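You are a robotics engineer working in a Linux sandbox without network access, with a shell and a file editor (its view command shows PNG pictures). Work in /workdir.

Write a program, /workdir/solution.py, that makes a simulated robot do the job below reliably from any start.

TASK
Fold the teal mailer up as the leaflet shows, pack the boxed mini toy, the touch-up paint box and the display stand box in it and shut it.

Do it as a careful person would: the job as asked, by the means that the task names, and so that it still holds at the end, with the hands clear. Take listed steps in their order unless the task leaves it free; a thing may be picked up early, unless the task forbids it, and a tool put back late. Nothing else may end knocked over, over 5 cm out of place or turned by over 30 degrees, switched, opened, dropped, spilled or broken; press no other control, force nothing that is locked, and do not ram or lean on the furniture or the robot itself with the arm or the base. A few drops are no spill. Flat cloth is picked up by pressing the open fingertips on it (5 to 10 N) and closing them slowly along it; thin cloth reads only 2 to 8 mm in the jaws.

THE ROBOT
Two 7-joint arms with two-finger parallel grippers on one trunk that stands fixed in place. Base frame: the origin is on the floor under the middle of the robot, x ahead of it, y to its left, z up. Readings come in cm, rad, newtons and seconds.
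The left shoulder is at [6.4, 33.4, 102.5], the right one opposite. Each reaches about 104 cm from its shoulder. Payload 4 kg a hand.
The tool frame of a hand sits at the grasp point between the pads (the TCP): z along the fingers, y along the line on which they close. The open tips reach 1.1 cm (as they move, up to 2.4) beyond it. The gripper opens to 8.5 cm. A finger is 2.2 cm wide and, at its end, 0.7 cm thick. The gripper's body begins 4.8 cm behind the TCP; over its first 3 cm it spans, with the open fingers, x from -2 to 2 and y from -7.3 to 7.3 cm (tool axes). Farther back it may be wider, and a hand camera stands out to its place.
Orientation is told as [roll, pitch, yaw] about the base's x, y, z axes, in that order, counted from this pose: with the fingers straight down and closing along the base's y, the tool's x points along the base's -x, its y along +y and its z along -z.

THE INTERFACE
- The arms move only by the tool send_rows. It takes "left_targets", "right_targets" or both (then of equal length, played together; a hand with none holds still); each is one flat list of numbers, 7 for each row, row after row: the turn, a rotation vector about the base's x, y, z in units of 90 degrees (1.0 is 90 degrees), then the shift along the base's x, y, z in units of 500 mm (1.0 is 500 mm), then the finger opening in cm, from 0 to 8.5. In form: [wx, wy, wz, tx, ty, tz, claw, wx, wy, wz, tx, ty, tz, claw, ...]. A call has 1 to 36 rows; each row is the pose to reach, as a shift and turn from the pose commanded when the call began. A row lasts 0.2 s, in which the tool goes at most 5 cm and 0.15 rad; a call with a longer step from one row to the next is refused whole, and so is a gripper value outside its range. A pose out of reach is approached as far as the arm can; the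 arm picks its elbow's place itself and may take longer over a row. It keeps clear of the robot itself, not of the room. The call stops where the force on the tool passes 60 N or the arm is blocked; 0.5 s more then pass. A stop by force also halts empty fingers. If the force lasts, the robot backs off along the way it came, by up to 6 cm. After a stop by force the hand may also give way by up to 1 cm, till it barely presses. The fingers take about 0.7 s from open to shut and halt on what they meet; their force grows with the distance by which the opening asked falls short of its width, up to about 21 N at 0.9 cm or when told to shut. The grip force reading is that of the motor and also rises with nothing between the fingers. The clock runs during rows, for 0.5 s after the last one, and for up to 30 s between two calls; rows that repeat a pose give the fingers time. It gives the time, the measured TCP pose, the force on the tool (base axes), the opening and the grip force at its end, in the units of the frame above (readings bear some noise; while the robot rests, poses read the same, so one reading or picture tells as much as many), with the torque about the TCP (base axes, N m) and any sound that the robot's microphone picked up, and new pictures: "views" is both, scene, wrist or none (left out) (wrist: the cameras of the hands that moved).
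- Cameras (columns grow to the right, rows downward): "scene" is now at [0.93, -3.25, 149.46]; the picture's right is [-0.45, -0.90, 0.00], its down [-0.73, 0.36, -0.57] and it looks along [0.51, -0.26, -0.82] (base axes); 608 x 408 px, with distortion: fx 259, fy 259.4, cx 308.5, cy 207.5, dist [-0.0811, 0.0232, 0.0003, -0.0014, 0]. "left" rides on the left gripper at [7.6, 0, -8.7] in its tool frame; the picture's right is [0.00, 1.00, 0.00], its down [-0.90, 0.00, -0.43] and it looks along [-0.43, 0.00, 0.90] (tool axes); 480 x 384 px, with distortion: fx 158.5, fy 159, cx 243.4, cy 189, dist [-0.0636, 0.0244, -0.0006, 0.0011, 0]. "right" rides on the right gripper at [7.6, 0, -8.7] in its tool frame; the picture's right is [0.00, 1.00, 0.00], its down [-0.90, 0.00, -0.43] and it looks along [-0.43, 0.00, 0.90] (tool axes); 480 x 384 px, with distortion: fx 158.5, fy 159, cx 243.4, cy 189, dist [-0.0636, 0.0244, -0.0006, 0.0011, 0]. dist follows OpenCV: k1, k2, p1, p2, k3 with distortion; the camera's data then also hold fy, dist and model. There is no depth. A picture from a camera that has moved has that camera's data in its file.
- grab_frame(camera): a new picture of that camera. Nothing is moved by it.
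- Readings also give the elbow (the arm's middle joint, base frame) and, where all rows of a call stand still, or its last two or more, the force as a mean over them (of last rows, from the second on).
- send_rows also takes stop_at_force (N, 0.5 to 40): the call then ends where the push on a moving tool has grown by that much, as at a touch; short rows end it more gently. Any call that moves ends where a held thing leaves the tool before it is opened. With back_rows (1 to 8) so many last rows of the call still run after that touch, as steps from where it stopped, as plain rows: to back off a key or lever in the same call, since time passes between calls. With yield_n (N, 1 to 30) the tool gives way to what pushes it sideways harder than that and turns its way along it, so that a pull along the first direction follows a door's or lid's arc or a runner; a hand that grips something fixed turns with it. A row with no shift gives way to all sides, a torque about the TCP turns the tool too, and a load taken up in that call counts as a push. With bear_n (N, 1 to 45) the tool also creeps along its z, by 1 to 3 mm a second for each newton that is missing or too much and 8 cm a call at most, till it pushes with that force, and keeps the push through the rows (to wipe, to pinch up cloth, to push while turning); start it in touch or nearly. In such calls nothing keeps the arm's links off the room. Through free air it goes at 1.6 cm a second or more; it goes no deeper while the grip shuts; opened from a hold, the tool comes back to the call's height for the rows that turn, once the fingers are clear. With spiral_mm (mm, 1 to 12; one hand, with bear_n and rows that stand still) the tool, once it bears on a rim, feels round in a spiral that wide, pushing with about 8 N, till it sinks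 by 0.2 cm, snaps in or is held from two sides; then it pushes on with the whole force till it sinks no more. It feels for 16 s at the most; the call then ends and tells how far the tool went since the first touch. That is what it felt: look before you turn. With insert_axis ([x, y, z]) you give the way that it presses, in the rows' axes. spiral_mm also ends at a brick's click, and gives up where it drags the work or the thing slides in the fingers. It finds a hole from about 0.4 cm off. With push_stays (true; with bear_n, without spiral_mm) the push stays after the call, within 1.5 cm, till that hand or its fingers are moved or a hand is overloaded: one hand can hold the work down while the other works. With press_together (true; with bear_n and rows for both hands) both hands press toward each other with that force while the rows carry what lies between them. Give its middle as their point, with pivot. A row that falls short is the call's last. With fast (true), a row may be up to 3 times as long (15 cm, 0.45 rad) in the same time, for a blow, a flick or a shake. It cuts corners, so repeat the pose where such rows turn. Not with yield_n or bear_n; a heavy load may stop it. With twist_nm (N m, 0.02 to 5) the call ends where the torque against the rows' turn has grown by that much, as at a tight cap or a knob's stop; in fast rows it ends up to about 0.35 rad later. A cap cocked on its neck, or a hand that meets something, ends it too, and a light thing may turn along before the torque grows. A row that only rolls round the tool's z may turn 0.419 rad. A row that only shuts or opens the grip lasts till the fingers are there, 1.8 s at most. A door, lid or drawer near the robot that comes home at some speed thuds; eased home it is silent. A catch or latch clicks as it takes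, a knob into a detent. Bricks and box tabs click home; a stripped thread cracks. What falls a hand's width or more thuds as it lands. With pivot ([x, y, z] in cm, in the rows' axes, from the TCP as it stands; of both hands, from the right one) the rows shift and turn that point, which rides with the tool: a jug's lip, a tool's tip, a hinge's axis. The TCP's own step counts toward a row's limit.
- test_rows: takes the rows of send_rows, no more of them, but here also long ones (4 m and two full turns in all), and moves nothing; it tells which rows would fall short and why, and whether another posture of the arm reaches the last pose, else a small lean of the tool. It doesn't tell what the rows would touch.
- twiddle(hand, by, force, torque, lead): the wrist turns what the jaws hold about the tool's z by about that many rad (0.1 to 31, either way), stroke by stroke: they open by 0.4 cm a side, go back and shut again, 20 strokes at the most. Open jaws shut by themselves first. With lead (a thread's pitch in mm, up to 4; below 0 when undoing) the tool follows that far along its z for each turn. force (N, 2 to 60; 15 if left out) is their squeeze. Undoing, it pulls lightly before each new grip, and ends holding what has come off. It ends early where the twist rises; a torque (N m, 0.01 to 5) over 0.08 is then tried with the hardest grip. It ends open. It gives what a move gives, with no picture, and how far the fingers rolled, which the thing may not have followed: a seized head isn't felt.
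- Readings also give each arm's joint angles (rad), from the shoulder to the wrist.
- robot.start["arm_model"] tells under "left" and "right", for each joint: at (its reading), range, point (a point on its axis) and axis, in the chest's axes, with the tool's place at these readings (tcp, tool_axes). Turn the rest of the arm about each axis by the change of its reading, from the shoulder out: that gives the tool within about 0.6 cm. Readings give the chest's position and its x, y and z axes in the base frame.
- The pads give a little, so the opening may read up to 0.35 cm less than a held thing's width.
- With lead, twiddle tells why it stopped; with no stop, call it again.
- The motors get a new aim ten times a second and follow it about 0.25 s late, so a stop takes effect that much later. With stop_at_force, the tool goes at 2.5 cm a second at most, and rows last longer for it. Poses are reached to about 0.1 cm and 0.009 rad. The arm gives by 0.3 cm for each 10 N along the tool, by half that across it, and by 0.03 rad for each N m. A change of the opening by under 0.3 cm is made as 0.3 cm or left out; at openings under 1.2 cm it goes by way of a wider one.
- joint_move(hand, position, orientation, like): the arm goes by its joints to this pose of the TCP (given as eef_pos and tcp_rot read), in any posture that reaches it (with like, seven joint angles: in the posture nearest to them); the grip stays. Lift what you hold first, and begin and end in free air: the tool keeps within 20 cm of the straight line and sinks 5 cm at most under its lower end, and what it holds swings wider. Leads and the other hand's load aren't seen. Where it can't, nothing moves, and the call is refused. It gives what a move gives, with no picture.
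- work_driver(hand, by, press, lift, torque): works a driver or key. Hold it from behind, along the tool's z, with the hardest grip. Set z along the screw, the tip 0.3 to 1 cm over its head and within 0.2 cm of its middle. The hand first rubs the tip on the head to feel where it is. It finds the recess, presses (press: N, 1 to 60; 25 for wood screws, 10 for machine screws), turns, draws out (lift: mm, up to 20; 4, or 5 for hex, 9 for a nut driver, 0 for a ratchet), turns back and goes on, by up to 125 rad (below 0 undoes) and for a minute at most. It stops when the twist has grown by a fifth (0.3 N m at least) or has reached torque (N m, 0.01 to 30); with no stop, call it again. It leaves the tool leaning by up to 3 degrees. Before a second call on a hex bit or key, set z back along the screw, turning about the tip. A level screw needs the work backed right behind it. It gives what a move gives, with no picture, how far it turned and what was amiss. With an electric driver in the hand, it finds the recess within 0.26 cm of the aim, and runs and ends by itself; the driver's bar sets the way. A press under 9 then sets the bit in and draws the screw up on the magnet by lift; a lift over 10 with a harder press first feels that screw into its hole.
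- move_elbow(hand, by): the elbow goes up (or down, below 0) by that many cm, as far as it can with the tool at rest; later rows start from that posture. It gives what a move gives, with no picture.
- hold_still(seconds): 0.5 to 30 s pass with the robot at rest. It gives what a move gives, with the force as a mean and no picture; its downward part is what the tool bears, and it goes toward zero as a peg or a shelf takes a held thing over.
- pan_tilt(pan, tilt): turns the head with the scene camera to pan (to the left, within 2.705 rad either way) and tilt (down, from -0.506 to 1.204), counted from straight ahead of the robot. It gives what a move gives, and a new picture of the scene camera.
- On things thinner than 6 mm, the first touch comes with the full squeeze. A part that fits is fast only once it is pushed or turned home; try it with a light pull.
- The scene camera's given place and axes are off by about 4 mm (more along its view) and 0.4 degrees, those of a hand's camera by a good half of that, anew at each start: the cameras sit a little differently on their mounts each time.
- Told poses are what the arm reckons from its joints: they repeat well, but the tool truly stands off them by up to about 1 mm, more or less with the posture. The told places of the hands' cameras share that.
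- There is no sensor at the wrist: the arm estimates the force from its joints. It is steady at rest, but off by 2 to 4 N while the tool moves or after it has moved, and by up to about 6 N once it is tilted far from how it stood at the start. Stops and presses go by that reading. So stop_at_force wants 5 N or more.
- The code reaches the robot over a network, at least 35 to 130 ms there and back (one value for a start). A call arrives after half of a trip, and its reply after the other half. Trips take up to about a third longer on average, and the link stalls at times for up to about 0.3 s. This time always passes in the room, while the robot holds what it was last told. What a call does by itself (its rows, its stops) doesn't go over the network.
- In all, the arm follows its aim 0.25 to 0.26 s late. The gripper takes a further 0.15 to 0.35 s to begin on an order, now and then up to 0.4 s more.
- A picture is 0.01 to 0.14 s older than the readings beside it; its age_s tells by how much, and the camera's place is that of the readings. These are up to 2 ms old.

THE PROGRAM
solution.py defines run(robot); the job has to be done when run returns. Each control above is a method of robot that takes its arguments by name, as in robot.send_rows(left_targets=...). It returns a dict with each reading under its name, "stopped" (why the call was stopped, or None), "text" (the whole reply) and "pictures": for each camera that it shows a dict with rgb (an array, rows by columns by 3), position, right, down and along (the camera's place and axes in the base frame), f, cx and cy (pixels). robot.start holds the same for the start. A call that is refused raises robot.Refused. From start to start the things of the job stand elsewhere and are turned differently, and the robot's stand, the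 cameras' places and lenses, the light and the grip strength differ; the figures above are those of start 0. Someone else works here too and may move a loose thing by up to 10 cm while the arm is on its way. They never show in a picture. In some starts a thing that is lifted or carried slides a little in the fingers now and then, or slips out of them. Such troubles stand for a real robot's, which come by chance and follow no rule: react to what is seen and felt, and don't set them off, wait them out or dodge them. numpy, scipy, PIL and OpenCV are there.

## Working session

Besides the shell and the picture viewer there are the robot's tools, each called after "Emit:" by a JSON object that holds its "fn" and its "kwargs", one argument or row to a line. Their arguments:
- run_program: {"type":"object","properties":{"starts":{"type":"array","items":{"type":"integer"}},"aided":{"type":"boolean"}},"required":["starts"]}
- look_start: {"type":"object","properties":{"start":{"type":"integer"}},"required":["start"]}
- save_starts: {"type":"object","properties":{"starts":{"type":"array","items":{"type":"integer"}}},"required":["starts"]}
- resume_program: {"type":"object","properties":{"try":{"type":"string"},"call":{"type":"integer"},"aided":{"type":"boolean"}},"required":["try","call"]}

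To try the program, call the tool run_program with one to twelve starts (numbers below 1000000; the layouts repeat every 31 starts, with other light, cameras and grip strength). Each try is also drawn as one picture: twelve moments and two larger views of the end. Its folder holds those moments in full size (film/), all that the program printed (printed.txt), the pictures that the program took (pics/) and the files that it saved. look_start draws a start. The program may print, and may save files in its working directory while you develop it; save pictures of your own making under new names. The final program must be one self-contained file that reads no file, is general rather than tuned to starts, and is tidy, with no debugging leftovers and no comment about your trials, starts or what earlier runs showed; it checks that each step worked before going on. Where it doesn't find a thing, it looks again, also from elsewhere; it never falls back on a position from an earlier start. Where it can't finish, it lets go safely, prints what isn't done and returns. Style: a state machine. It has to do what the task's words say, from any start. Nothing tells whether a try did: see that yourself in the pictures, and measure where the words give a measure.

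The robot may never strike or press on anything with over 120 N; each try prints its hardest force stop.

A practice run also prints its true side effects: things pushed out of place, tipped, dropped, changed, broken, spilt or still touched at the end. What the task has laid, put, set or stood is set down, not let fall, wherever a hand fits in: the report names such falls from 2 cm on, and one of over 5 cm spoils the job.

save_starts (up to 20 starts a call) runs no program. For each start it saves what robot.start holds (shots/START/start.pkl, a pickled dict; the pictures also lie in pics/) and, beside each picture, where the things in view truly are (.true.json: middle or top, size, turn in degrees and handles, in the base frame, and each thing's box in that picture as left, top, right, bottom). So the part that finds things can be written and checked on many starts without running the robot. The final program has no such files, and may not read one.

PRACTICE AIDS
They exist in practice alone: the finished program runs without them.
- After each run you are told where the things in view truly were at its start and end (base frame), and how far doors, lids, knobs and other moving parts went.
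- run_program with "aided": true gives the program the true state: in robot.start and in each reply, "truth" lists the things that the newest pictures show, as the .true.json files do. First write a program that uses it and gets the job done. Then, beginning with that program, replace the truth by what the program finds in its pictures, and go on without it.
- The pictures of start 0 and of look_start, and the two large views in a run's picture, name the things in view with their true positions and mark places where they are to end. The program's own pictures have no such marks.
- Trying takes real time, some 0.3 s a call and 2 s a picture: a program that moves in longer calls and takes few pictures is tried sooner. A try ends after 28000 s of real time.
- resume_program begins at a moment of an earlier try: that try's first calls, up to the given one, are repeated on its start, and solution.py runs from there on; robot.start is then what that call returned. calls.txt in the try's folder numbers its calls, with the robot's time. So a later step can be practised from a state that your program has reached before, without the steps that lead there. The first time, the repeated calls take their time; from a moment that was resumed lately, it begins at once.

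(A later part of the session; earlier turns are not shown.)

```bash
cd /workdir; cat src/d_plan.py src/e_hands.py
```

```text
# ---------------------------------------------------------------- planning

# Boxes around the blank, (half width, least y, greatest y), and around it and the fingers that fold it.
LOW_PARTS = ((23, -6.2, 6.2), (14.7, -12.4, 12.4))
FLAT_PARTS = LOW_PARTS + ((13.6, 0, 24), (7.7, 0, 30))
WORK_PARTS = LOW_PARTS + ((27, -1.5, 1.5), (17, -10, 12.4))
BOX_PARTS = ((14, -8, 10),)

ARMS_APART = 14
LEAST_ROOM, AMPLE_ROOM = 0.3, 2
TRUNK = (-30, -24), (13, 24)

Grasp = namedtuple('Grasp', 'side pose width')


def footprint_gap(frames, parts, points):
    """For each point, its least distance from these parts of the mailer at any of these places."""
    return np.min([box_distance(frame.from_base(points)[..., :2], (-x, y0), (x, y1))
                   for frame in frames for x, y0, y1 in parts], axis=0)


def way_between(start, end):
    return [start.toward(end, share) for share in np.linspace(0, 1, int(start.apart(end, 23) / 5) + 2)]


class Planner:
    """Chooses places for the mailer and the items, and the hands that work on them."""

    def __init__(self, arms, table):
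        self.arms, self.table, self.known = arms, table, {}

    def room(self, poses, origins, yaw):
        """For each place of a frame: by how much these (side, pose) are in reach, clear of the leaflet,
        and away from under the other arm."""
        R, origins = rz(yaw), np.atleast_2d(origins)[:, None]
        wrists = vec([wrist_of(pose) for _, pose in poses]) @ R.T + origins
        cameras = vec([pose.p + pose.R @ (5, 0, -12) for _, pose in poses]) @ R.T + origins
        sides = vec([side for side, _ in poses])
        rooms = [self.table.gap(wrists) - 6, self.table.gap(cameras) - 6, box_distance(wrists[..., :2], *TRUNK)]
        for s in set(sides):
            arm, own = self.arms[s], wrists[:, sides == s]
            span, other = (own.mean(axis=1, keepdims=True) - arm.shoulder)[..., :2], (wrists[:, sides != s] - arm.shoulder)[..., :2]
            share = np.clip((other * span).sum(axis=-1) / length(span) ** 2, 0, 1)
            rooms += [arm.margin(own), (length(other - share[..., None] * span) - ARMS_APART) / 2]
        return np.hstack(rooms).min(axis=1)

    def room_for(self, work, side, origins, yaw):
        if (work, side) not in self.known:
            self.known[work, side] = work(side)
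        return self.room(self.known[work, side], origins, yaw)

    def support(self, points, origins, yaw):
        points = np.c_[points, np.zeros(len(points))] @ rz(yaw).T + np.atleast_2d(origins)[:, None]
        return self.table.inside(points).min(axis=1)

    def side_room(self, step, side, origins, yaw):
        resting = list(product((-9.3, 9.3), (-6.2, 6.2))) + [(-side * step.strip, 0)]
        return np.minimum(self.room_for(step.work, side, origins, yaw), 2 * self.support(resting, origins, yaw) - 2.5)

    def best_side(self, step, frame):
        """The side from which a step has the most room and strains the wrist least."""
        def worth(s):
            room = self.side_room(step, s, frame.origin, frame.yaw)[0]
            strain = max(self.arms[s].strain([frame.place(pose) for side, pose in step.work(s) if side == s]))
            return min(room, 2 + room / 10) - 3 * min(strain, 0.5)
        return max(step.sides, key=worth)

    def step_room(self, steps, origins, yaw):
        return np.min([np.max([self.side_room(step, s, origins, yaw) for s in step.sides], axis=0) for step in steps], axis=0)

    def room_at(self, steps, frame):
        return self.step_room(steps, frame.origin, frame.yaw)[0]

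    def work_place(self, start, steps, items, enough, cost=6):
        """A place with more room for these steps, if there is not enough at the start; else None. It is
        near the start, has room for the next steps if that can be, and disturbs few items."""
        table, now, ranked = self.table, self.room_at(steps, start), []
        if now >= enough:
            return None
        moving, working = (LOW_PARTS, WORK_PARTS) if steps[0] in WALL_STEPS else (BOX_PARTS, BOX_PARTS)
        origins = table.frame.to_base(list(product(np.arange(12, table.width - 11, 2), np.arange(7, 32, 2), [0])))
        for yaw in start.yaw + np.arange(-110, 111, 5):
            askew = abs(wrap(yaw - table.frame.yaw))
            if askew < 140:
                room, later = (self.step_room(some, origins, yaw) for some in (steps, following(steps)))
                score = (np.minimum(room, np.clip(later, 0, 1.5) + 2.5) + 0.15 * np.minimum(later, 0)
                         - 0.04 * length(origins - start.origin) - 0.02 * abs(yaw - start.yaw) - 1.5 * (askew > 80))
                ranked += [(score[i], Frame(*origins[i, :2], yaw)) for i in np.argsort(-score)[:25]
                           if room[i] > max(now + (1 if now > 0 else 0.5), -2)]

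        def upset(place):
            return sum(cost for corners in items if 1 > min(
                footprint_gap(way_between(start, place), moving, corners).min(), footprint_gap([place], working, corners).min()))
        ranked = sorted(ranked, key=lambda entry: -entry[0])[:120]
        return max(ranked, key=lambda entry: entry[0] - upset(entry[1]), default=(0, None))[1]

    def tour(self, start, items):
        """The places that the blank will be slid to for its walls: one for all steps, or else one after another."""
        places = [start]
        for steps, enough in [(WALL_STEPS, AMPLE_ROOM)] + [([step], LEAST_ROOM) for step in WALL_STEPS]:
            places += filter(None, [self.work_place(places[-1], steps, items, enough, 1.2)])
        return places

    def short_of_edge(self, frame, side):
        """How much farther the blank has to stick out over the table's front for a finger to get under it."""
        return self.table.frame.from_base(frame.to_base([(5 * side + dx, -9.8, 0) for dx in (-1.5, 1.5)]))[:, 1].max()

    def edge_place(self, start, items, enough=4):
        """Where along the table's front the blank is to overhang, and the hand that goes under it.
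        The blank is turned only where the arms have no room otherwise."""
        options = []
        for swing in (0, 10, -10, 20, -20, 30, -30):
            turned = start.moved(0, 0, swing)
            for side, slide in product(SIDES, np.arange(-30, 31, 2)):
                short = self.short_of_edge(turned, side)
                shift = self.table.frame.R @ (slide, np.clip(0, -short - 3, -short - 0.6), 0)
                frame = Frame(start.x + shift[0], start.y + shift[1], turned.yaw)
                room = min(self.room_for(front_work, side, frame.origin, frame.yaw)[0],
                           self.support([(-3.7 * side, 3.7), (-4 * side, 10.2), (0, 20)], frame.origin, frame.yaw)[0] - 1.2)
                upset = sum(footprint_gap(way_between(start, frame)[1:], FLAT_PARTS, c).min() < 0.5 for c in items)
                options.append((min(room, enough) - 0.1 * length(shift) - 0.03 * abs(swing) - upset, room, frame, side))
            _, room, frame, side = max(options, key=lambda option: option[0])
            if room > (0.5 if swing == 0 else 0.7 * enough):
                break
        return frame, side

    def look_pose(self, side, frame, scenery):
        """A pose beside the mailer from which the hand's camera sees it and the head's view stays free."""
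        beside = bearing(frame.origin) - 100 * side

        def at(way):
            return Pose(frame.origin + vec(22 * cos(way), 22 * sin(way), 17), aim(way + 180, way, 38), 0)

        def score(way):
            room = min(self.room([(side, at(way))], (0, 0, 0), 0)[0], hand_gap(at(way), scenery), 5)
            return room - 0.06 * abs(way - beside)
        return at(max(beside + np.arange(-60, 61, 6), key=score))

    def aside(self, side, points):
        """A pose near a hand's own shoulder that keeps clear of these points."""
        poses = [Pose(vec(x, -side * y, TABLE_Z + 27), aim(side * 45), 0) for x, y in ((38, 36), (33, 42), (30, 50), (24, 62))]
        return max(poses, key=lambda pose: min(hand_gap(pose, points), self.table.gap(hand_points(pose)).min(), 8))

    def grasps(self, item, leans, scenery, headings=(90, 270)):
        """The ways to take an item, in its own frame, that are in reach and clear: (room, grasp), best first."""
        options = []
        for side, heading, lean, spare in product(SIDES, headings, leans, (2.2, 1.2)):
            width = item.size[0] if heading % 180 else item.size[1]
            low = max(0.3 + 1.1 * sin(lean), item.size[2] - 1.3)
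            pose = Pose(vec(0, 0, low), aim(heading, heading + 180, lean), min(8.5, width + spare))
            room = self.hand_room(side, item.frame.place(pose))
            if room > 0:
                room = min(room, 4 * self.clearance(side, item.frame.place(pose), scenery), 3)
                penalty = (0.5 * (width > item.size[0]) - 0.4 * spare + lean / 100
                           + length(item.frame.origin - self.arms[side].shoulder) / 12)
                options.append((room - penalty, room, Grasp(side, pose, width)))
        return [option[1:] for option in sorted(options, key=lambda option: -option[0]) if option[1] > 0]

    def clearance(self, side, pose, scenery):
        return min(hand_gap(pose, scenery), self.table.gap(hand_points(pose)).min(),
                   self.arms[side].forearm_gap(pose, scenery) / 4)

    def hand_room(self, side, pose):
        """The room of one pose in the base frame; the camera must not point at the arm's own shoulder."""
        home = bearing(self.arms[side].shoulder - wrist_of(pose))
        return min(self.room([(side, pose)], (0, 0, 0), 0)[0], (abs(wrap(unaim(pose.R)[0] - home)) - 35) / 5)

    def packing_grasps(self, item, scenery):
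        """The ways to take an item so that it can go straight into the mailer: (room, grasp), best first."""
        return self.grasps(item, (22,), scenery)

    def packing_room(self, item, scenery):
        return max([-1] + [room for room, _ in self.packing_grasps(item, scenery)])

    def fetching(self, item, scenery):
        """Fingertips on a far item's top, in its own frame, and a place nearer the shoulder to draw it to; or None."""
        side = min(SIDES, key=lambda s: length(item.frame.origin - self.arms[s].shoulder))
        shoulder = item.frame.from_base(self.arms[side].shoulder)
        home, top = bearing(shoulder), (0, 0, item.size[2] - 2 * HALF_CARD)

        def room(pose, frame=item.frame):
            return min(self.hand_room(side, frame.place(pose)), 4 * self.clearance(side, frame.place(pose), scenery), 2)

        def worth(place):
            points = place.to_base(cover(item_corners(item.size)[[0, 2, 6, 4]], 3))
            free = min(length(points[:, None, :2] - scenery[:, :2]).min() - 1, self.table.inside(points).min(),
                       self.table.gap(points).min(), room(pose, place))
            return 4 * min(free, 1.5) + item.frame.from_base(place.origin) @ (cos(home), sin(home), 0)
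        pose = max((lowest_edge_at(top, aim(home + off + 180, home + off, lean))
                    for off in (0, 25, -25, 42, -42) for lean in (30, 42, 55)), key=room)
        place = max((item.frame.moved(far * cos(home + off), far * sin(home + off))
                     for far in (2.5, 5) for off in range(-60, 61, 20)), key=worth)
        return (Pin(side, pose, 0.5), place) if length(shoulder[:2]) > 70 and room(pose) > 0 and worth(place) > 3 else None

    def parking(self, item, others, keep_out, scenery, later):
        """(grasp, place) to set an item down out of the way, where it can be packed from later; or None.
        The scenery is what stands about now, 'later' what will when the item is packed."""
        table, corners = self.table, cover(item_corners(item.size)[[0, 2, 6, 4]], 3)
        spots = table.frame.to_base(list(product(np.arange(3, table.width, 2), np.arange(3, table.depth, 2), [0])))

        def free(points):
            return np.min([keep_out(points), table.inside(points), table.gap(points)]
                          + [length(points - other.frame.origin) - 5 for other in others], axis=0)
        space = free(spots) - 3
        order = [i for i in np.argsort(0.08 * length(spots - item.frame.origin) - np.minimum(space, 2.5)) if space[i] > -1]
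        options, grasps = [], self.grasps(item, (0, 22, 32, 40, 48), scenery, range(0, 360, 90))
        for side in SIDES:
            shoulder = self.arms[side].shoulder
            near = [spots[i] for i in order if length((spots[i] - shoulder)[:2]) < 78]
            for room, grasp in [option for option in grasps if option[1].side == side][:2]:
                found = []
                for spot, offset in product(near[:60:2], (0, -35, 35, -70, 70, 110, -110)):
                    place = Frame(*spot[:2], bearing(spot - shoulder) + offset - unaim(grasp.pose.R)[0])
                    pose = place.place(grasp.pose)
                    fit = min(self.hand_room(side, pose), free(place.to_base(corners)).min(), 3)
                    if fit > max([0] + found):
                        fit = min(fit, 4 * self.clearance(side, pose, scenery), self.packing_room(item._replace(frame=place), later))
                        found.append(fit)
                        options.append((min(fit, 2) + room / 2 - length(spot - item.frame.origin) / 20, fit, grasp, place))
        return max((option for option in options if option[1] > 0.5), key=lambda option: option[0], default=(None,) * 4)[2:]



# ---------------------------------------------------------------- driving the arms

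class Hands:
    """Moves the two hands through poses in the base frame and keeps their readings."""

    def __init__(self, robot):
        self.robot, self.readings, self.clicks = robot, dict(robot.start), 0
        self.arms = {s: Arm(robot.start, HAND[s]) for s in SIDES}
        self.sent = {s: self.measured(s, min(8.5, self.read(s, 'gripper_width'))) for s in SIDES}

    def read(self, side, name):
        return self.readings[HAND[side] + '_' + name]

    def measured(self, side, width):
        R = tool_axes(self.read(side, 'tcp_rot'))
        return Pose(vec(self.read(side, 'eef_pos')) + R[:, 2] * tip_length(width), R, width)

    def take_in(self, reply):
        self.readings.update(reply)
        self.clicks += sum(line.count('click') for line in reply['text'].splitlines() if line.startswith('heard'))

    def wait(self, seconds):
        self.take_in(self.robot.hold_still(seconds=seconds))
        if self.readings['stopped']:
            self.resync(SIDES)

    def rows(self, paths, step):
        """The paths cut into rows, with the hands passing their n-th poses together."""
        rows = {s: [self.sent[s]] for s in paths}
        for goals in zip(*paths.values()):
            legs = [(rows[s][-1], goal, rotvec(goal.R @ rows[s][-1].R.T)) for s, goal in zip(paths, goals)]
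            count = 1 + int(max(max(length(b.p - a.p) / step, length(spin) / min(0.12, 0.04 + step / 20),
                                    abs(b.w - a.w) / 2) for a, b, spin in legs))
            for s, (a, b, spin) in zip(paths, legs):
                rows[s] += [Pose(a.p + share * (b.p - a.p), Rotation.from_rotvec(share * spin).as_matrix() @ a.R,
                                 a.w + share * (b.w - a.w)) for share in np.arange(1, count + 1) / count]
        return {s: poses[1:] for s, poses in rows.items()}

    def row(self, side, pose):
        start = self.sent[side]
        shift = pose.p - pose.R[:, 2] * tip_length(pose.w) - start.p + start.R[:, 2] * tip_length(start.w)
        return np.r_[rotvec(pose.R @ start.R.T) / (np.pi / 2), shift / 50, np.clip(pose.w, 0, 8.5)]

    def move(self, paths, step=3.5, touch=None):
        """Plays {side: poses}. With 'touch' it ends at that force and tells so. A stop for what has left
        the fingers is passed over, as the callers check their grips, and a hand that was pressing presses
        again; any other stop is trouble."""
        rows = self.rows(paths, step)
        options, lead = {'stop_at_force': touch} if touch else {}, next(iter(rows))
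        while rows[lead]:
            batch = {s: poses[:36] for s, poses in rows.items()}
            targets = {HAND[s] + '_targets': np.concatenate([self.row(s, pose) for pose in poses]).tolist()
                       for s, poses in batch.items()}
            self.take_in(self.robot.send_rows(**targets, **options))
            stopped = self.readings['stopped'] or ''
            row = re.search(r'row (\d+)', stopped)
            done = int(row.group(1)) if row else len(batch[lead])
            self.sent.update({s: poses[:done][-1] for s, poses in batch.items()})
            resting = {s: [self.sent[s]] * 2 for s in SIDES if s not in rows and HAND[s] + ' hand' in stopped}
            if stopped:
                self.resync(SIDES if 'limit' in stopped else [*rows, *resting])
            if 'left the' in stopped:
                if resting:
                    self.move(resting, 0.6)
                return self.move({s: poses[done:] or poses[-1:] for s, poses in rows.items()}, step, touch)
            if stopped and touch and length(self.force(lead)) < 40:
                return True
            if stopped or any(self.lag(s) > 0.7 + length(self.force(s)) / 11 for s in rows):
                self.resync(rows)
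                raise Trouble(stopped or 'a hand fell short of its goal')
            rows = {s: poses[done:] for s, poses in rows.items()}
        return False

    def follow(self, side, route, table):
        """Goes along a route through free air. An elbow may swing out toward the wall on the way, so near
        the wall the legs are short, and the elbow is raised between them."""
        rows = self.rows({side: route}, 3.5)[side]
        while rows:
            count = int(np.clip((table.gap(vec(self.read(side, 'elbow'))) - 10) / 2, 4, 36))
            self.move({side: rows[:count]})
            rows = rows[count:]
            if table.gap(vec(self.read(side, 'elbow'))) < 17:
                with suppress(self.robot.Refused):
                    self.take_in(self.robot.move_elbow(hand=HAND[side], by=10))

    def can_follow(self, side, poses, table):
        """Whether an arm can get through these poses from the posture that it has. One whose wrist runs
        out of range swings its elbow instead, for which there is no room near the wall."""
        arm, poses = self.arms[side], self.rows({side: poses}, 2)[side]
        poses = poses[::-1 - len(poses) // 36][::-1]
        if table.gap(arm.shoulder) < 52 and max(arm.strain(poses, self.read(side, 'joint angles'))) > 0.4:
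            return False
        targets = {HAND[side] + '_targets': np.concatenate([self.row(side, pose) for pose in poses]).tolist()}
        return 'fall short' not in self.robot.test_rows(**targets)['text']

    def force(self, side):
        return vec(self.read(side, 'contact_force'))

    def lag(self, side):
        sent, now = self.sent[side], self.measured(side, self.sent[side].w)
        return length(sent.p - now.p) + 3 * length(rotvec(sent.R @ now.R.T))

    def resync(self, sides):
        for s in sides:
            self.sent[s] = self.measured(s, self.sent[s].w)

    def grip(self, side, width):
        """Sets the opening with the fingertips in place, and returns the opening reached."""
        self.move({side: [self.sent[side]._replace(w=width)] * 5})
        return self.read(side, 'gripper_width')

    def clasp(self, side, width):
        """Shuts the fingers on a light carton by small steps, till the motor just feels it, and tells whether
        that was at this width. The jaws take no step under 0.3 cm, so they back off before each finer one."""
        for spare in np.arange(0.25, self.sent[side].w - width - 0.3, 0.32)[::-1]:
            self.grip(side, width + spare)
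            if self.read(side, 'gripper_force') > 1.5:
                return False
        for squeeze in (0.1, 0.1, 0.12, 0.15):
            self.grip(side, width - squeeze)
            self.wait(0.5)
            if self.read(side, 'gripper_force') > 0.55:
                return True
            self.grip(side, width + 0.3)
        return False

    def solids(self):
        """Boxes, by their corners, around both hands and arms."""
        boxes = []
        for s in SIDES:
            hand = self.measured(s, self.read(s, 'gripper_width'))
            boxes += [box_corners(low - 0.6, high + 0.6) @ hand.R.T + hand.p for low, high in zip(*hand_boxes(hand.w))]
            boxes += [box_corners(p - 5.5, p + 5.5) for p in self.arms[s].links(self.read(s, 'joint angles'))]
        return boxes

    def routes(self, side, goal, detours):
        """Ways up, across and down to a goal, the lowest and straightest first."""
        start = self.sent[side]
        (heading, lean), (end_heading, end_lean) = unaim(start.R), unaim(goal.R)
        spin = wrap(end_heading - heading)
        spin = min((spin, spin - np.copysign(360, spin)), key=lambda way: self.strain(side, goal, way) + abs(way) / 400)
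        least = max(min(start.p[2], goal.p[2]), TABLE_Z + 3.5)
        heights = [least] + [TABLE_Z + z for z in (9, 14, 20, 27, 33) if TABLE_Z + z > least + 1]
        for height, via, haste in product(heights, [[]] + [[point] for point in detours], (1, 0.4, 2.5)):
            corners = vec([(*start.p[:2], max(start.p[2], height))] + [(*point[:2], height) for point in via]
                          + [(*goal.p[:2], max(goal.p[2], height))])
            gone = np.r_[0, np.cumsum(length(np.diff(corners, axis=0)) + 0.01)]
            route = []
            for share in np.linspace(0, 1, 2 + int(max(gone[-1] / 4, abs(spin) / 18, length(end_lean - lean) / 12))):
                turned = share if haste == 1 else np.interp(share, (0, 1 / (1 + haste), 1), (0, haste / (1 + haste), 1))
                tilt = lean + turned * (end_lean - lean)
                point = vec([np.interp(share * gone[-1], gone, column) for column in corners.T])
                route.append(Pose(point, aim(heading + turned * spin, bearing(tilt), length(tilt)),
                                  goal.w if share > 0.5 else start.w))
            yield route + [goal]

    def strain(self, side, goal, spin):
        """The strain on the wrist at a goal, if the camera swung by this much on the way."""
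        start, poses = self.sent[side], []
        (heading, lean), end_lean = unaim(start.R), unaim(goal.R)[1]
        for share in np.linspace(0, 1, 3 + int(abs(spin) / 40))[1:]:
            tilt = lean + share * (end_lean - lean)
            R = aim(heading + share * spin, bearing(tilt), length(tilt))
            poses.append(Pose(start.p + share * (goal.p - start.p), R, goal.w))
        return 3 * self.arms[side].strain(poses, self.read(side, 'joint angles'))[-1]

    def other_arm_gap(self, side, pose):
        other, links = self.sent[-side], self.arms[-side].links(self.read(-side, 'joint angles'))
        return min(hand_gap(pose, hand_points(other).reshape(-1, 3)), hand_gap(pose, links) - 5.5)

    def plan(self, side, goal, scenery, table, detours=(), loaded=False):
        """The first route that keeps 2 cm from the scenery, the leaflet and the other arm, or else the one
        that comes nearest to that. A loaded hand keeps low and over the table, in case its load slips."""
        links = self.arms[-side].links(self.read(-side, 'joint angles'))
        scenery = np.vstack([scenery, hand_points(self.sent[-side]).reshape(-1, 3)])

        def gap(pose):
            gaps = [hand_gap(pose, scenery), hand_gap(pose, links) - 5.5, table.gap(hand_points(pose)).min(),
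                    self.arms[side].forearm_gap(pose, scenery)]
            return min(gaps + ([load_gap(pose, scenery), table.inside(pose.p) - 2] if loaded else []))

        ends, best = [(pose, gap(pose)) for pose in (self.sent[side], goal)], (np.inf, None)
        for route in self.routes(side, goal, detours):
            shortfall = loaded * 0.15 * max(0, route[1].p[2] - max(end.p[2] for end, _ in ends))
            for pose in self.rows({side: route}, 3)[side]:
                wanted = min([2] + [clear + 0.25 * length(pose.p - end.p) - 0.3 for end, clear in ends])
                shortfall = max(shortfall, wanted - gap(pose), -1 - self.arms[side].margin(wrist_of(pose)))
                if shortfall > best[0] - 0.1:
                    break
            else:
                best = shortfall, route
                if not shortfall:
                    break
        return best[1]

    def twisted(self, side):
        """Whether an arm's shoulder or wrist has swung over to the side where its joints soon run out."""
        joints = vec(self.read(side, 'joint angles'))
        return joints[1] < 0 or np.abs(joints).max() > 2.75 or (joints[5] < -0.2 and abs(joints[4]) > 1.6)

    def unwind(self, side, pose, posture=EASY_POSTURE):
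        """Takes a hand to a pose in free air by its joints, into about this posture."""
        place = {'position': (pose.p - pose.R[:, 2] * tip_length(self.sent[side].w)).tolist(),
                 'orientation': Rotation.from_matrix(pose.R @ READING_AXES).as_euler('xyz').tolist()}
        with suppress(self.robot.Refused):
            self.take_in(self.robot.joint_move(hand=HAND[side], like=posture.tolist(), **place))
            self.resync([side])
```

```bash
cd /workdir; sed -n 1,380p src/f_job.py
```

```text
# ---------------------------------------------------------------- the job

CREASE_RANGE = {'back': (0, 100), 'front': (0, 100), 'lid': (-20, 95), 'flap': (0, 120)}
SHUT_SIDE = ('outer', 'top', 'inner')
SPRUNG_SIDE = (52, 37, 66)
WALLS_UP = {'front': 90, 'back': 89, **{(part, s): 90 for s in SIDES for part in ('front ear', 'back ear') + SHUT_SIDE}}
BACK_BENDS = (171, 168, 171, 175)
CARRY_HEIGHT = 3.2
DOUBTFUL, CERTAIN = 0.79, 0.84
PACKING_SIDE = {'display stand box': 1, 'touch-up paint box': -1, 'boxed mini toy': 0}


class Job:
    """A state machine. Each state first checks what was last seen: where its aim is met it names the
    next state, and otherwise it acts, looks again and stays."""

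    TRIES = {'clear the way': 11, 'overhang': 6, 'ears': 8, 'side walls': 6, 'pack': 14,
             'lid place': 8, 'wings': 11, 'flap': 8, 'shut': 11}

    def __init__(self, robot):
        self.robot, self.hands = robot, Hands(robot)
        self.states = {'survey': self.survey, 'clear the way': self.clear_the_way, 'overhang': self.overhang,
                       'back crease': self.back_crease, 'front wall': self.front_wall,
                       'work place': self.work_place, 'back wall': self.back_wall, 'ears': self.ears,
                       'side walls': self.side_walls, 'pack': self.pack, 'lid place': self.lid_place,
                       'wings': self.wings, 'flap': self.flap, 'shut': self.shut, 'press home': self.press_home}
        self.state, self.tries = 'survey', Counter()
        self.frame = self.doubted = self.table = self.planner = self.carried = None
        self.mounts, self.seen = {}, []
        self.angles, self.loose = {'lid': 0}, []
        self.items, self.packed, self.locked = {}, [], []

    def run(self):
        while self.state != 'done':
            self.tries[self.state] += 1
            if self.tries[self.state] > self.TRIES.get(self.state, 4) + 1:
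                names = list(self.states)
                print('Not done:', ', '.join(names[names.index(self.state):]))
                return
            try:
                self.state = self.states[self.state]() or self.state
            except (Trouble, self.robot.Refused) as trouble:
                print(f'{self.state}: {trouble}')
                self.recover()
        print('The mailer is folded, packed and shut.')

    def recover(self):
        if self.planner:
            sides = sorted(SIDES, key=lambda s: self.hands.force(s)[2])
            for step in (self.put_down, *(partial(self.let_go, s) for s in sides), self.look):
                try:
                    step()
                except (Trouble, self.robot.Refused) as trouble:
                    print(f'recovering: {trouble}')

    # ---- looking

    def view(self, camera='scene'):
        picture = self.robot.grab_frame(camera=camera)['pictures'][camera]
        return View(picture, self.hands.solids(), camera, self.mounts.get(camera, np.zeros(6)))

    def views(self):
        return [self.view(camera) for camera in CAMERAS]

    def card(self, frame=None, angles=None):
        return np.vstack([cover(o) for o in mailer_outlines(frame or self.frame, self.angles if angles is None else angles)])

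    def item_points(self, but=None):
        tops = [item.frame.to_base(cover(item_corners(item.size)[[1, 3, 7, 5]]) - (0, 0, drop))
                for name, item in self.items.items() if name != but for drop in (0, 1)]
        return np.vstack(tops + [np.zeros((0, 3))])

    def scenery(self, but=None):
        return np.vstack([self.card(), self.item_points(but)])

    def stand_by(self, sides=SIDES):
        for s in sorted(sides, key=lambda s: self.hands.sent[s].p[2]):
            goal = self.planner.look_pose(s, self.frame, self.card())
            if length(goal.p - self.hands.sent[s].p) > 2.5 or self.hands.sent[s].w:
                self.travel(s, goal)

    def look(self):
        """Brings both hands aside, and finds the mailer and the angles of its loose creases."""
        for _ in range(3):
            if self.angles.get('rocked'):
                self.settle()
            self.stand_by()
            views = self.seen = self.views()
            if not self.measure(views):
                last, shifts = self.frame, product(*[(0, -4, 4, -8, 8, -12, 12)] * 2, (0, -15, 15, -30, 30))
                self.frame = search_mailer(views[0], [last.moved(*shift) for shift in shifts], self.angles, self.table.leaflet)
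                if not self.measure(views):
                    self.frame = last
            elif not self.angles.get('rocked'):
                return views
        raise Trouble('the mailer does not look as it should')

    def settle(self):
        """Presses the base of a blank that has rocked back onto its lid down again."""
        pin = max((pin_base(s) for s in SIDES), key=lambda pin: min(
            3, self.planner.room(poses_of(pin), self.frame.origin, self.frame.yaw)[0]) - self.hands.sent[pin.side].p[2] / 50)
        self.get_ready(pin.side, [raised(pin.pose, 5)])
        self.go(pin.side, [pin.pose], 0.6)
        self.angles['rocked'] = 0
        self.lift(pin.side, 6)

    def measure(self, views):
        """Fits the mailer's place and its loose creases to the views; tells whether they agree with it."""
        matches = mailer_matches(views, self.frame, self.angles, self.table.leaflet, 9, 2)
        frame, angles = self.frame, dict(self.angles)

        def score(change):
            return sum(m.score(mailer_outlines(frame, {**angles, **change})) for m in matches)
        for _ in range(2):
            if 10 < angles.get('back', 0) < 55:
                angles['rocked'] = max((0, 1), key=lambda rocked: score({'rocked': rocked}))
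            for crease in self.loose:
                low, high = CREASE_RANGE.get(crease, (-10, 100))
                expected = self.angles.get(crease, 0)
                angles[crease] = max([expected] + list(range(low, high + 1, 10)),
                                     key=lambda a: score({crease: a}) - min(30, abs(a - expected)))
            frame, angles = fit_mailer(matches, frame, angles, self.loose)
        agrees = (agreement(matches, frame, angles) or 0) > 0.75
        if agrees:
            self.frame, self.angles = frame, angles
        return agrees

    def check_unmoved(self):
        """Judges by the head's camera, or by an idle hand's where an arm is in the head's way.
        An alarm that the next look has shown to be false is not given again at that place."""
        for camera in ['scene'] + [HAND[s] for s in SIDES if self.idle(s)]:
            matches = mailer_matches([self.view(camera)], self.frame, self.angles, self.table.leaflet, 6, 2)
            fit = agreement(matches, self.frame, self.angles)
            if fit is not None:
                frame = fit_mailer(matches, self.frame, self.angles)[0]
                better = (agreement(matches, frame, self.angles) or 0) > fit + 0.03 and frame.apart(self.frame) > 1.5
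                if (fit < 0.62 or better) and not (self.doubted and self.doubted.apart(self.frame) < 0.8):
                    self.doubted = self.frame
                    raise Trouble('the mailer has moved')
                return

    def on_the_table(self, point):
        return self.table.inside(point) > -25 and self.table.gap(point) > 0 and not (self.locked and self.in_the_box(point))

    def in_the_box(self, points):
        return box_distance(self.frame.from_base(points)[..., :2], (-8.6, -6), (8.6, 6)) < 0

    def is_packed(self, name, views):
        """An item that was set in counts unless it shows only outside; one that was lost, if it shows only inside."""
        if name in self.items:
            return False
        patches = [shrink(view.item_colour(name) & enclosed(view.teal()), 1) for view in views]
        inside = any(self.in_the_box(view.lift(patch, 2)).sum() > 12 for view, patch in zip(views, patches))
        outside = any(trust(find_item(view, name, self.on_the_table)) > DOUBTFUL for view in views)
        return (inside or not outside) if name in self.packed else (inside and not outside)

    def find_items(self, views, needed=ITEMS):
        """Finds the items on the table; for those that are needed it looks from other places too."""
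        sure = set(self.packed) | {name for name, item in self.items.items() if item.close_up}
        least = {name: DOUBTFUL * (name in self.items) for name in ITEMS}
        for swing in (0, 35, -35):
            for s in SIDES if swing else ():
                pose, spin = self.planner.look_pose(s, self.frame, self.card()), rz(swing * s)
                pose = Pose(self.frame.origin + spin @ (pose.p - self.frame.origin) + (0, 0, 8), spin @ pose.R, 0)
                if self.planner.hand_room(s, pose) > 0:
                    self.travel(s, pose)
            for name, view in product(ITEMS, self.views() if swing else views):
                found = name not in sure and find_item(view, name, self.on_the_table)
                if found and trust(found) > least[name]:
                    self.items[name], least[name] = found, trust(found)
                    sure |= {name} if trust(found) > CERTAIN else set()
            if sure >= set(needed):
                return
        if any(name not in self.items for name in needed):
            raise Trouble('not in sight: ' + ', '.join(name for name in needed if name not in self.items))

    # ---- moving, in the mailer's frame

    def go(self, side, poses, step=1.3, frame=None, touch=None):
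        return self.hands.move({side: [(frame or self.frame).place(pose) for pose in poses]}, step, touch)

    def travel(self, side, goal, but=None, untwist=True):
        """Takes a hand through free air to a goal; the other hand makes way first, if it is idle."""
        if untwist and self.idle(side) and self.hands.twisted(side) and length(goal.p - self.hands.sent[side].p) > 12:
            self.make_way(side, [self.hands.sent[-side]])
        detours = self.frame.to_base([(25 * side, -4, 0), (18 * side, -16, 0), (25 * side, 14, 0)])
        task = side, goal, self.scenery(but), self.table, detours, self.loaded(side)
        route = self.hands.plan(*task)
        if self.idle(-side) and min(self.hands.other_arm_gap(side, pose) for pose in route) < 5:
            self.make_way(-side, route)
            route = self.hands.plan(*task)
        self.hands.follow(side, route, self.table)

    def loaded(self, side):
        return bool(self.carried) and self.carried.side == side

    def idle(self, side):
        return self.hands.sent[side].p[2] > TABLE_Z + 12.5 and not self.loaded(side)

    def make_way(self, side, poses):
        """Takes a hand back, away from these poses of the other one, and untwists its arm there."""
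        points = np.vstack([hand_points(pose).reshape(-1, 3)[::7] for pose in poses] + [self.card()])
        goal = self.planner.aside(side, points)
        if length(goal.p - self.hands.sent[side].p) > 1:
            try:
                self.hands.follow(side, self.hands.plan(side, goal, self.scenery(), self.table), self.table)
            except Trouble:
                if not self.idle(side):
                    raise
                self.hands.unwind(side, goal)
        if self.hands.twisted(side):
            self.hands.unwind(side, goal)

    def approach(self, side, pose, then=()):
        """Goes to a pose by the mailer, and makes sure on the way that the mailer is still there."""
        self.travel(side, self.frame.place(raised(pose, max(3, 10 - pose.p[2]))))
        self.check_unmoved()
        self.get_ready(side, [pose, *then])

    def get_ready(self, side, path):
        """Goes to the start of a path. An arm that could not follow it from there takes another posture, high up."""
        arm, path = self.hands.arms[side], [self.frame.place(pose) for pose in path]
        self.travel(side, path[0])
        if path[1:] and not self.hands.can_follow(side, path[1:], self.table):
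            high = raised(path[0], TABLE_Z + 35 - path[0].p[2])
            home = (arm.shoulder - wrist_of(high)) * (1, 1, 0)
            high = high._replace(p=high.p + home / length(home) * max(0, length(arm.shoulder - wrist_of(high)) - 66))
            self.travel(side, high)
            way = self.hands.rows({side: path}, 5)[side]
            self.hands.unwind(side, high, arm.best_posture([high] + way, self.table))
            self.travel(side, path[0], untwist=False)

    def lift(self, side, height):
        pose = self.hands.sent[side]
        self.hands.move({side: [raised(pose, max(0, TABLE_Z + height - pose.p[2]))]})

    def let_go(self, side):
        """Opens a hand that is at work and draws it back along its fingers, then up."""
        if not self.idle(side) or length(self.frame.from_base(self.hands.sent[side].p)[:2]) < 15:
            self.hands.grip(side, min(8.5, max(self.hands.sent[side].w, self.hands.read(side, 'gripper_width') + 2.5)))
            pose = self.hands.sent[side]
            self.hands.move({side: [pose._replace(p=pose.p - 6 * pose.R[:, 2])]}, 1.5)
            self.lift(side, 13)

    def pin(self, pin):
        self.approach(pin.side, raised(pin.pose, 0.8))
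        self.press(pin, self.frame)

    def press(self, pin, frame):
        """An arm that presses down slips away from its shoulder, so it aims back toward it."""
        home = (frame.from_base(self.hands.arms[pin.side].shoulder) - pin.pose.p) * (1, 1, 0)
        aimed = pin.pose.p + 0.2 * pin.depth * home / length(home) + (0, 0, 2 * HALF_CARD - pin.depth)
        self.go(pin.side, [pin.pose._replace(p=aimed)], 0.6, frame)
        if self.hands.force(pin.side)[2] < 8 * pin.depth - 3:
            raise Trouble('the finger bears on nothing')

    def drag(self, side, start, end):
        """Takes pressing fingertips along from one place of a frame to another, and a little farther, as they slip."""
        pose, beyond = self.hands.sent[side], start.toward(end, 1.3 + 0.8 / start.apart(end))
        self.hands.move({side: [frame.place(start.local(pose)) for frame in way_between(start, beyond)]}, 0.8)
        self.lift(side, pose.p[2] - TABLE_Z + 4)

    def stroke(self, stroke, expected, step=1.3):
        self.get_ready(stroke.side, stroke.out + stroke.back)
        self.go(stroke.side, stroke.out[1:], step)
        self.hands.wait(stroke.seconds)
        self.go(stroke.side, stroke.back, 2)
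        self.angles.update(expected)

    def around_front_wall(self, side, lean):
        """Open fingers on either side of the front wall, as it leans."""
        return on_front_wall(side, 4.5, -6.25 - 5 * cos(min(self.angles['front'], 86)), lean)

    def hold_front_wall(self, side, lean=36, then=()):
        around, grip = self.around_front_wall(side, lean), on_front_wall(side, lean=lean)
        self.approach(side, raised(around, 4.5), [grip, *then])
        self.go(side, [around, grip._replace(p=(around.p + grip.p) / 2, w=1.5), grip], 2)
        if not 0.15 < self.hands.grip(side, 0) < 0.8:
            raise Trouble('the front wall is not in the fingers')

    def release_front_wall(self, side, lean=36):
        around = self.around_front_wall(side, lean)
        self.go(side, [around] * 4 + [raised(around, 6)], 2)

    def carry_mailer(self, place):
        """Slides the mailer to a place by its front wall."""
        way, leans = way_between(self.frame, place), (36,) if self.angles.get('flap', 0) > 20 else (0, 18, 36)
        side, lean = max(product(SIDES, leans), key=lambda how: min(
            [self.planner.hand_room(how[0], frame.place(on_front_wall(how[0], lean=how[1]))) for frame in way] + [6]) - how[1] / 50)
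        grip = on_front_wall(side, lean=lean)
        self.make_way(-side, [frame.place(grip) for frame in way])
        path = [self.frame.local(frame.place(raised(grip, 0.2))) for frame in way]
        self.hold_front_wall(side, lean, path)
        self.go(side, path + [raised(path[-1], -0.2)], 1.0)
        self.frame = place
        self.release_front_wall(side, lean)
        self.look()

    # ---- handling the items

    def close_look(self, name, side):
        """An item that lies under a hand, as that hand's camera or else the head sees it."""
        expected = self.items.pop(name).frame
        for camera in (HAND[side], 'scene'):
            view = self.view(camera)
            found = find_item(view, name, lambda point: length(point - expected.origin) < 16)
            if found and found.in_sight > 0.6:
                found = found if camera == 'scene' else fit_top(view, found)
                frame = Frame(found.frame.x, found.frame.y, expected.yaw + wrap(2 * (found.frame.yaw - expected.yaw)) / 2)
                self.items[name] = found._replace(frame=frame, close_up=True)
                return self.items[name]
        raise Trouble(f'the {name} is gone')

    def pick(self, name, grasp):
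        """Takes an item up, after a last look at it from close by."""
        item, side = self.items[name], grasp.side
        hover = drawn_back(grasp.pose)
        self.travel(side, item.frame.place(hover), but=name)
        seen = self.close_look(name, side)
        in_reach = self.planner.hand_room(side, seen.frame.place(grasp.pose)) > -0.3
        if seen.frame.apart(item.frame, 3) > 2.5 or seen.size != item.size or not in_reach:
            raise Trouble(f'the {name} is not where it seemed to be')
        self.items[name] = seen._replace(close_up=False)
        if self.go(side, [hover, grasp.pose], 1, seen.frame, touch=8):
            raise Trouble(f'the fingers met something by the {name}')
        if not self.hands.clasp(side, grasp.width):
            raise Trouble(f'the {name} is not in the fingers')
        self.carried = grasp
        del self.items[name]
        self.hands.move({side: [raised(self.hands.sent[side], CARRY_HEIGHT)]}, 1)

    def check_load(self):
        side = self.carried.side
        if self.hands.read(side, 'gripper_force') < 0.4 and self.hands.read(side, 'gripper_width') < self.carried.width - 0.03:
            raise Trouble('the item has slipped in the fingers')

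    def carry(self, goal):
        self.check_load()
        self.travel(self.carried.side, goal._replace(w=self.hands.sent[self.carried.side].w))
        self.check_load()

    def put_down(self, floor=0.0, spare=2.0):
        """Lowers what is carried, straight down, till it stands, and lets go of it."""
        if self.carried:
            (side, held, width), pose = self.carried, self.hands.sent[self.carried.side]
            self.carried = None
            for above, step in ((0.4, 0.6), (-0.1, 0.12)):
                if self.hands.move({side: [raised(pose, TABLE_Z + floor + held.p[2] + above - pose.p[2])]}, step, touch=7):
                    break
            self.hands.grip(side, min(8.5, width + spare))
            self.hands.move({side: [raised(self.hands.sent[side], 3)]}, 1)

    def shift_item(self, name, keep_out, mailer):
        return self.park(name, keep_out, mailer) or self.fetch(name)

    def park(self, name, keep_out, mailer):
        """Sets an item down where it is out of the way and can be packed from."""
        item, others = self.items[name], [item for other, item in self.items.items() if other != name]
        later = np.vstack([self.card(mailer, WALLS_UP), self.item_points(name)])
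        grasp, place = self.planner.parking(item, others, keep_out, self.scenery(name), later)
        if not grasp:
            return False
        self.pick(name, grasp)
        self.carry(place.place(raised(grasp.pose, CARRY_HEIGHT)))
        self.put_down()
        self.items[name] = item._replace(frame=place, close_up=False)
        return True

    def fetch(self, name):
        """Draws an item that lies too far off to be grasped nearer, with the fingertips on its top."""
        item = self.items[name]
        fetching = self.planner.fetching(item, self.scenery(name))
        if not fetching:
            return False
        pin, place = fetching
        self.travel(pin.side, item.frame.place(drawn_back(pin.pose._replace(w=7))), but=name)
        seen = self.close_look(name, pin.side)
        if seen.frame.apart(item.frame, 0) > 2:
```

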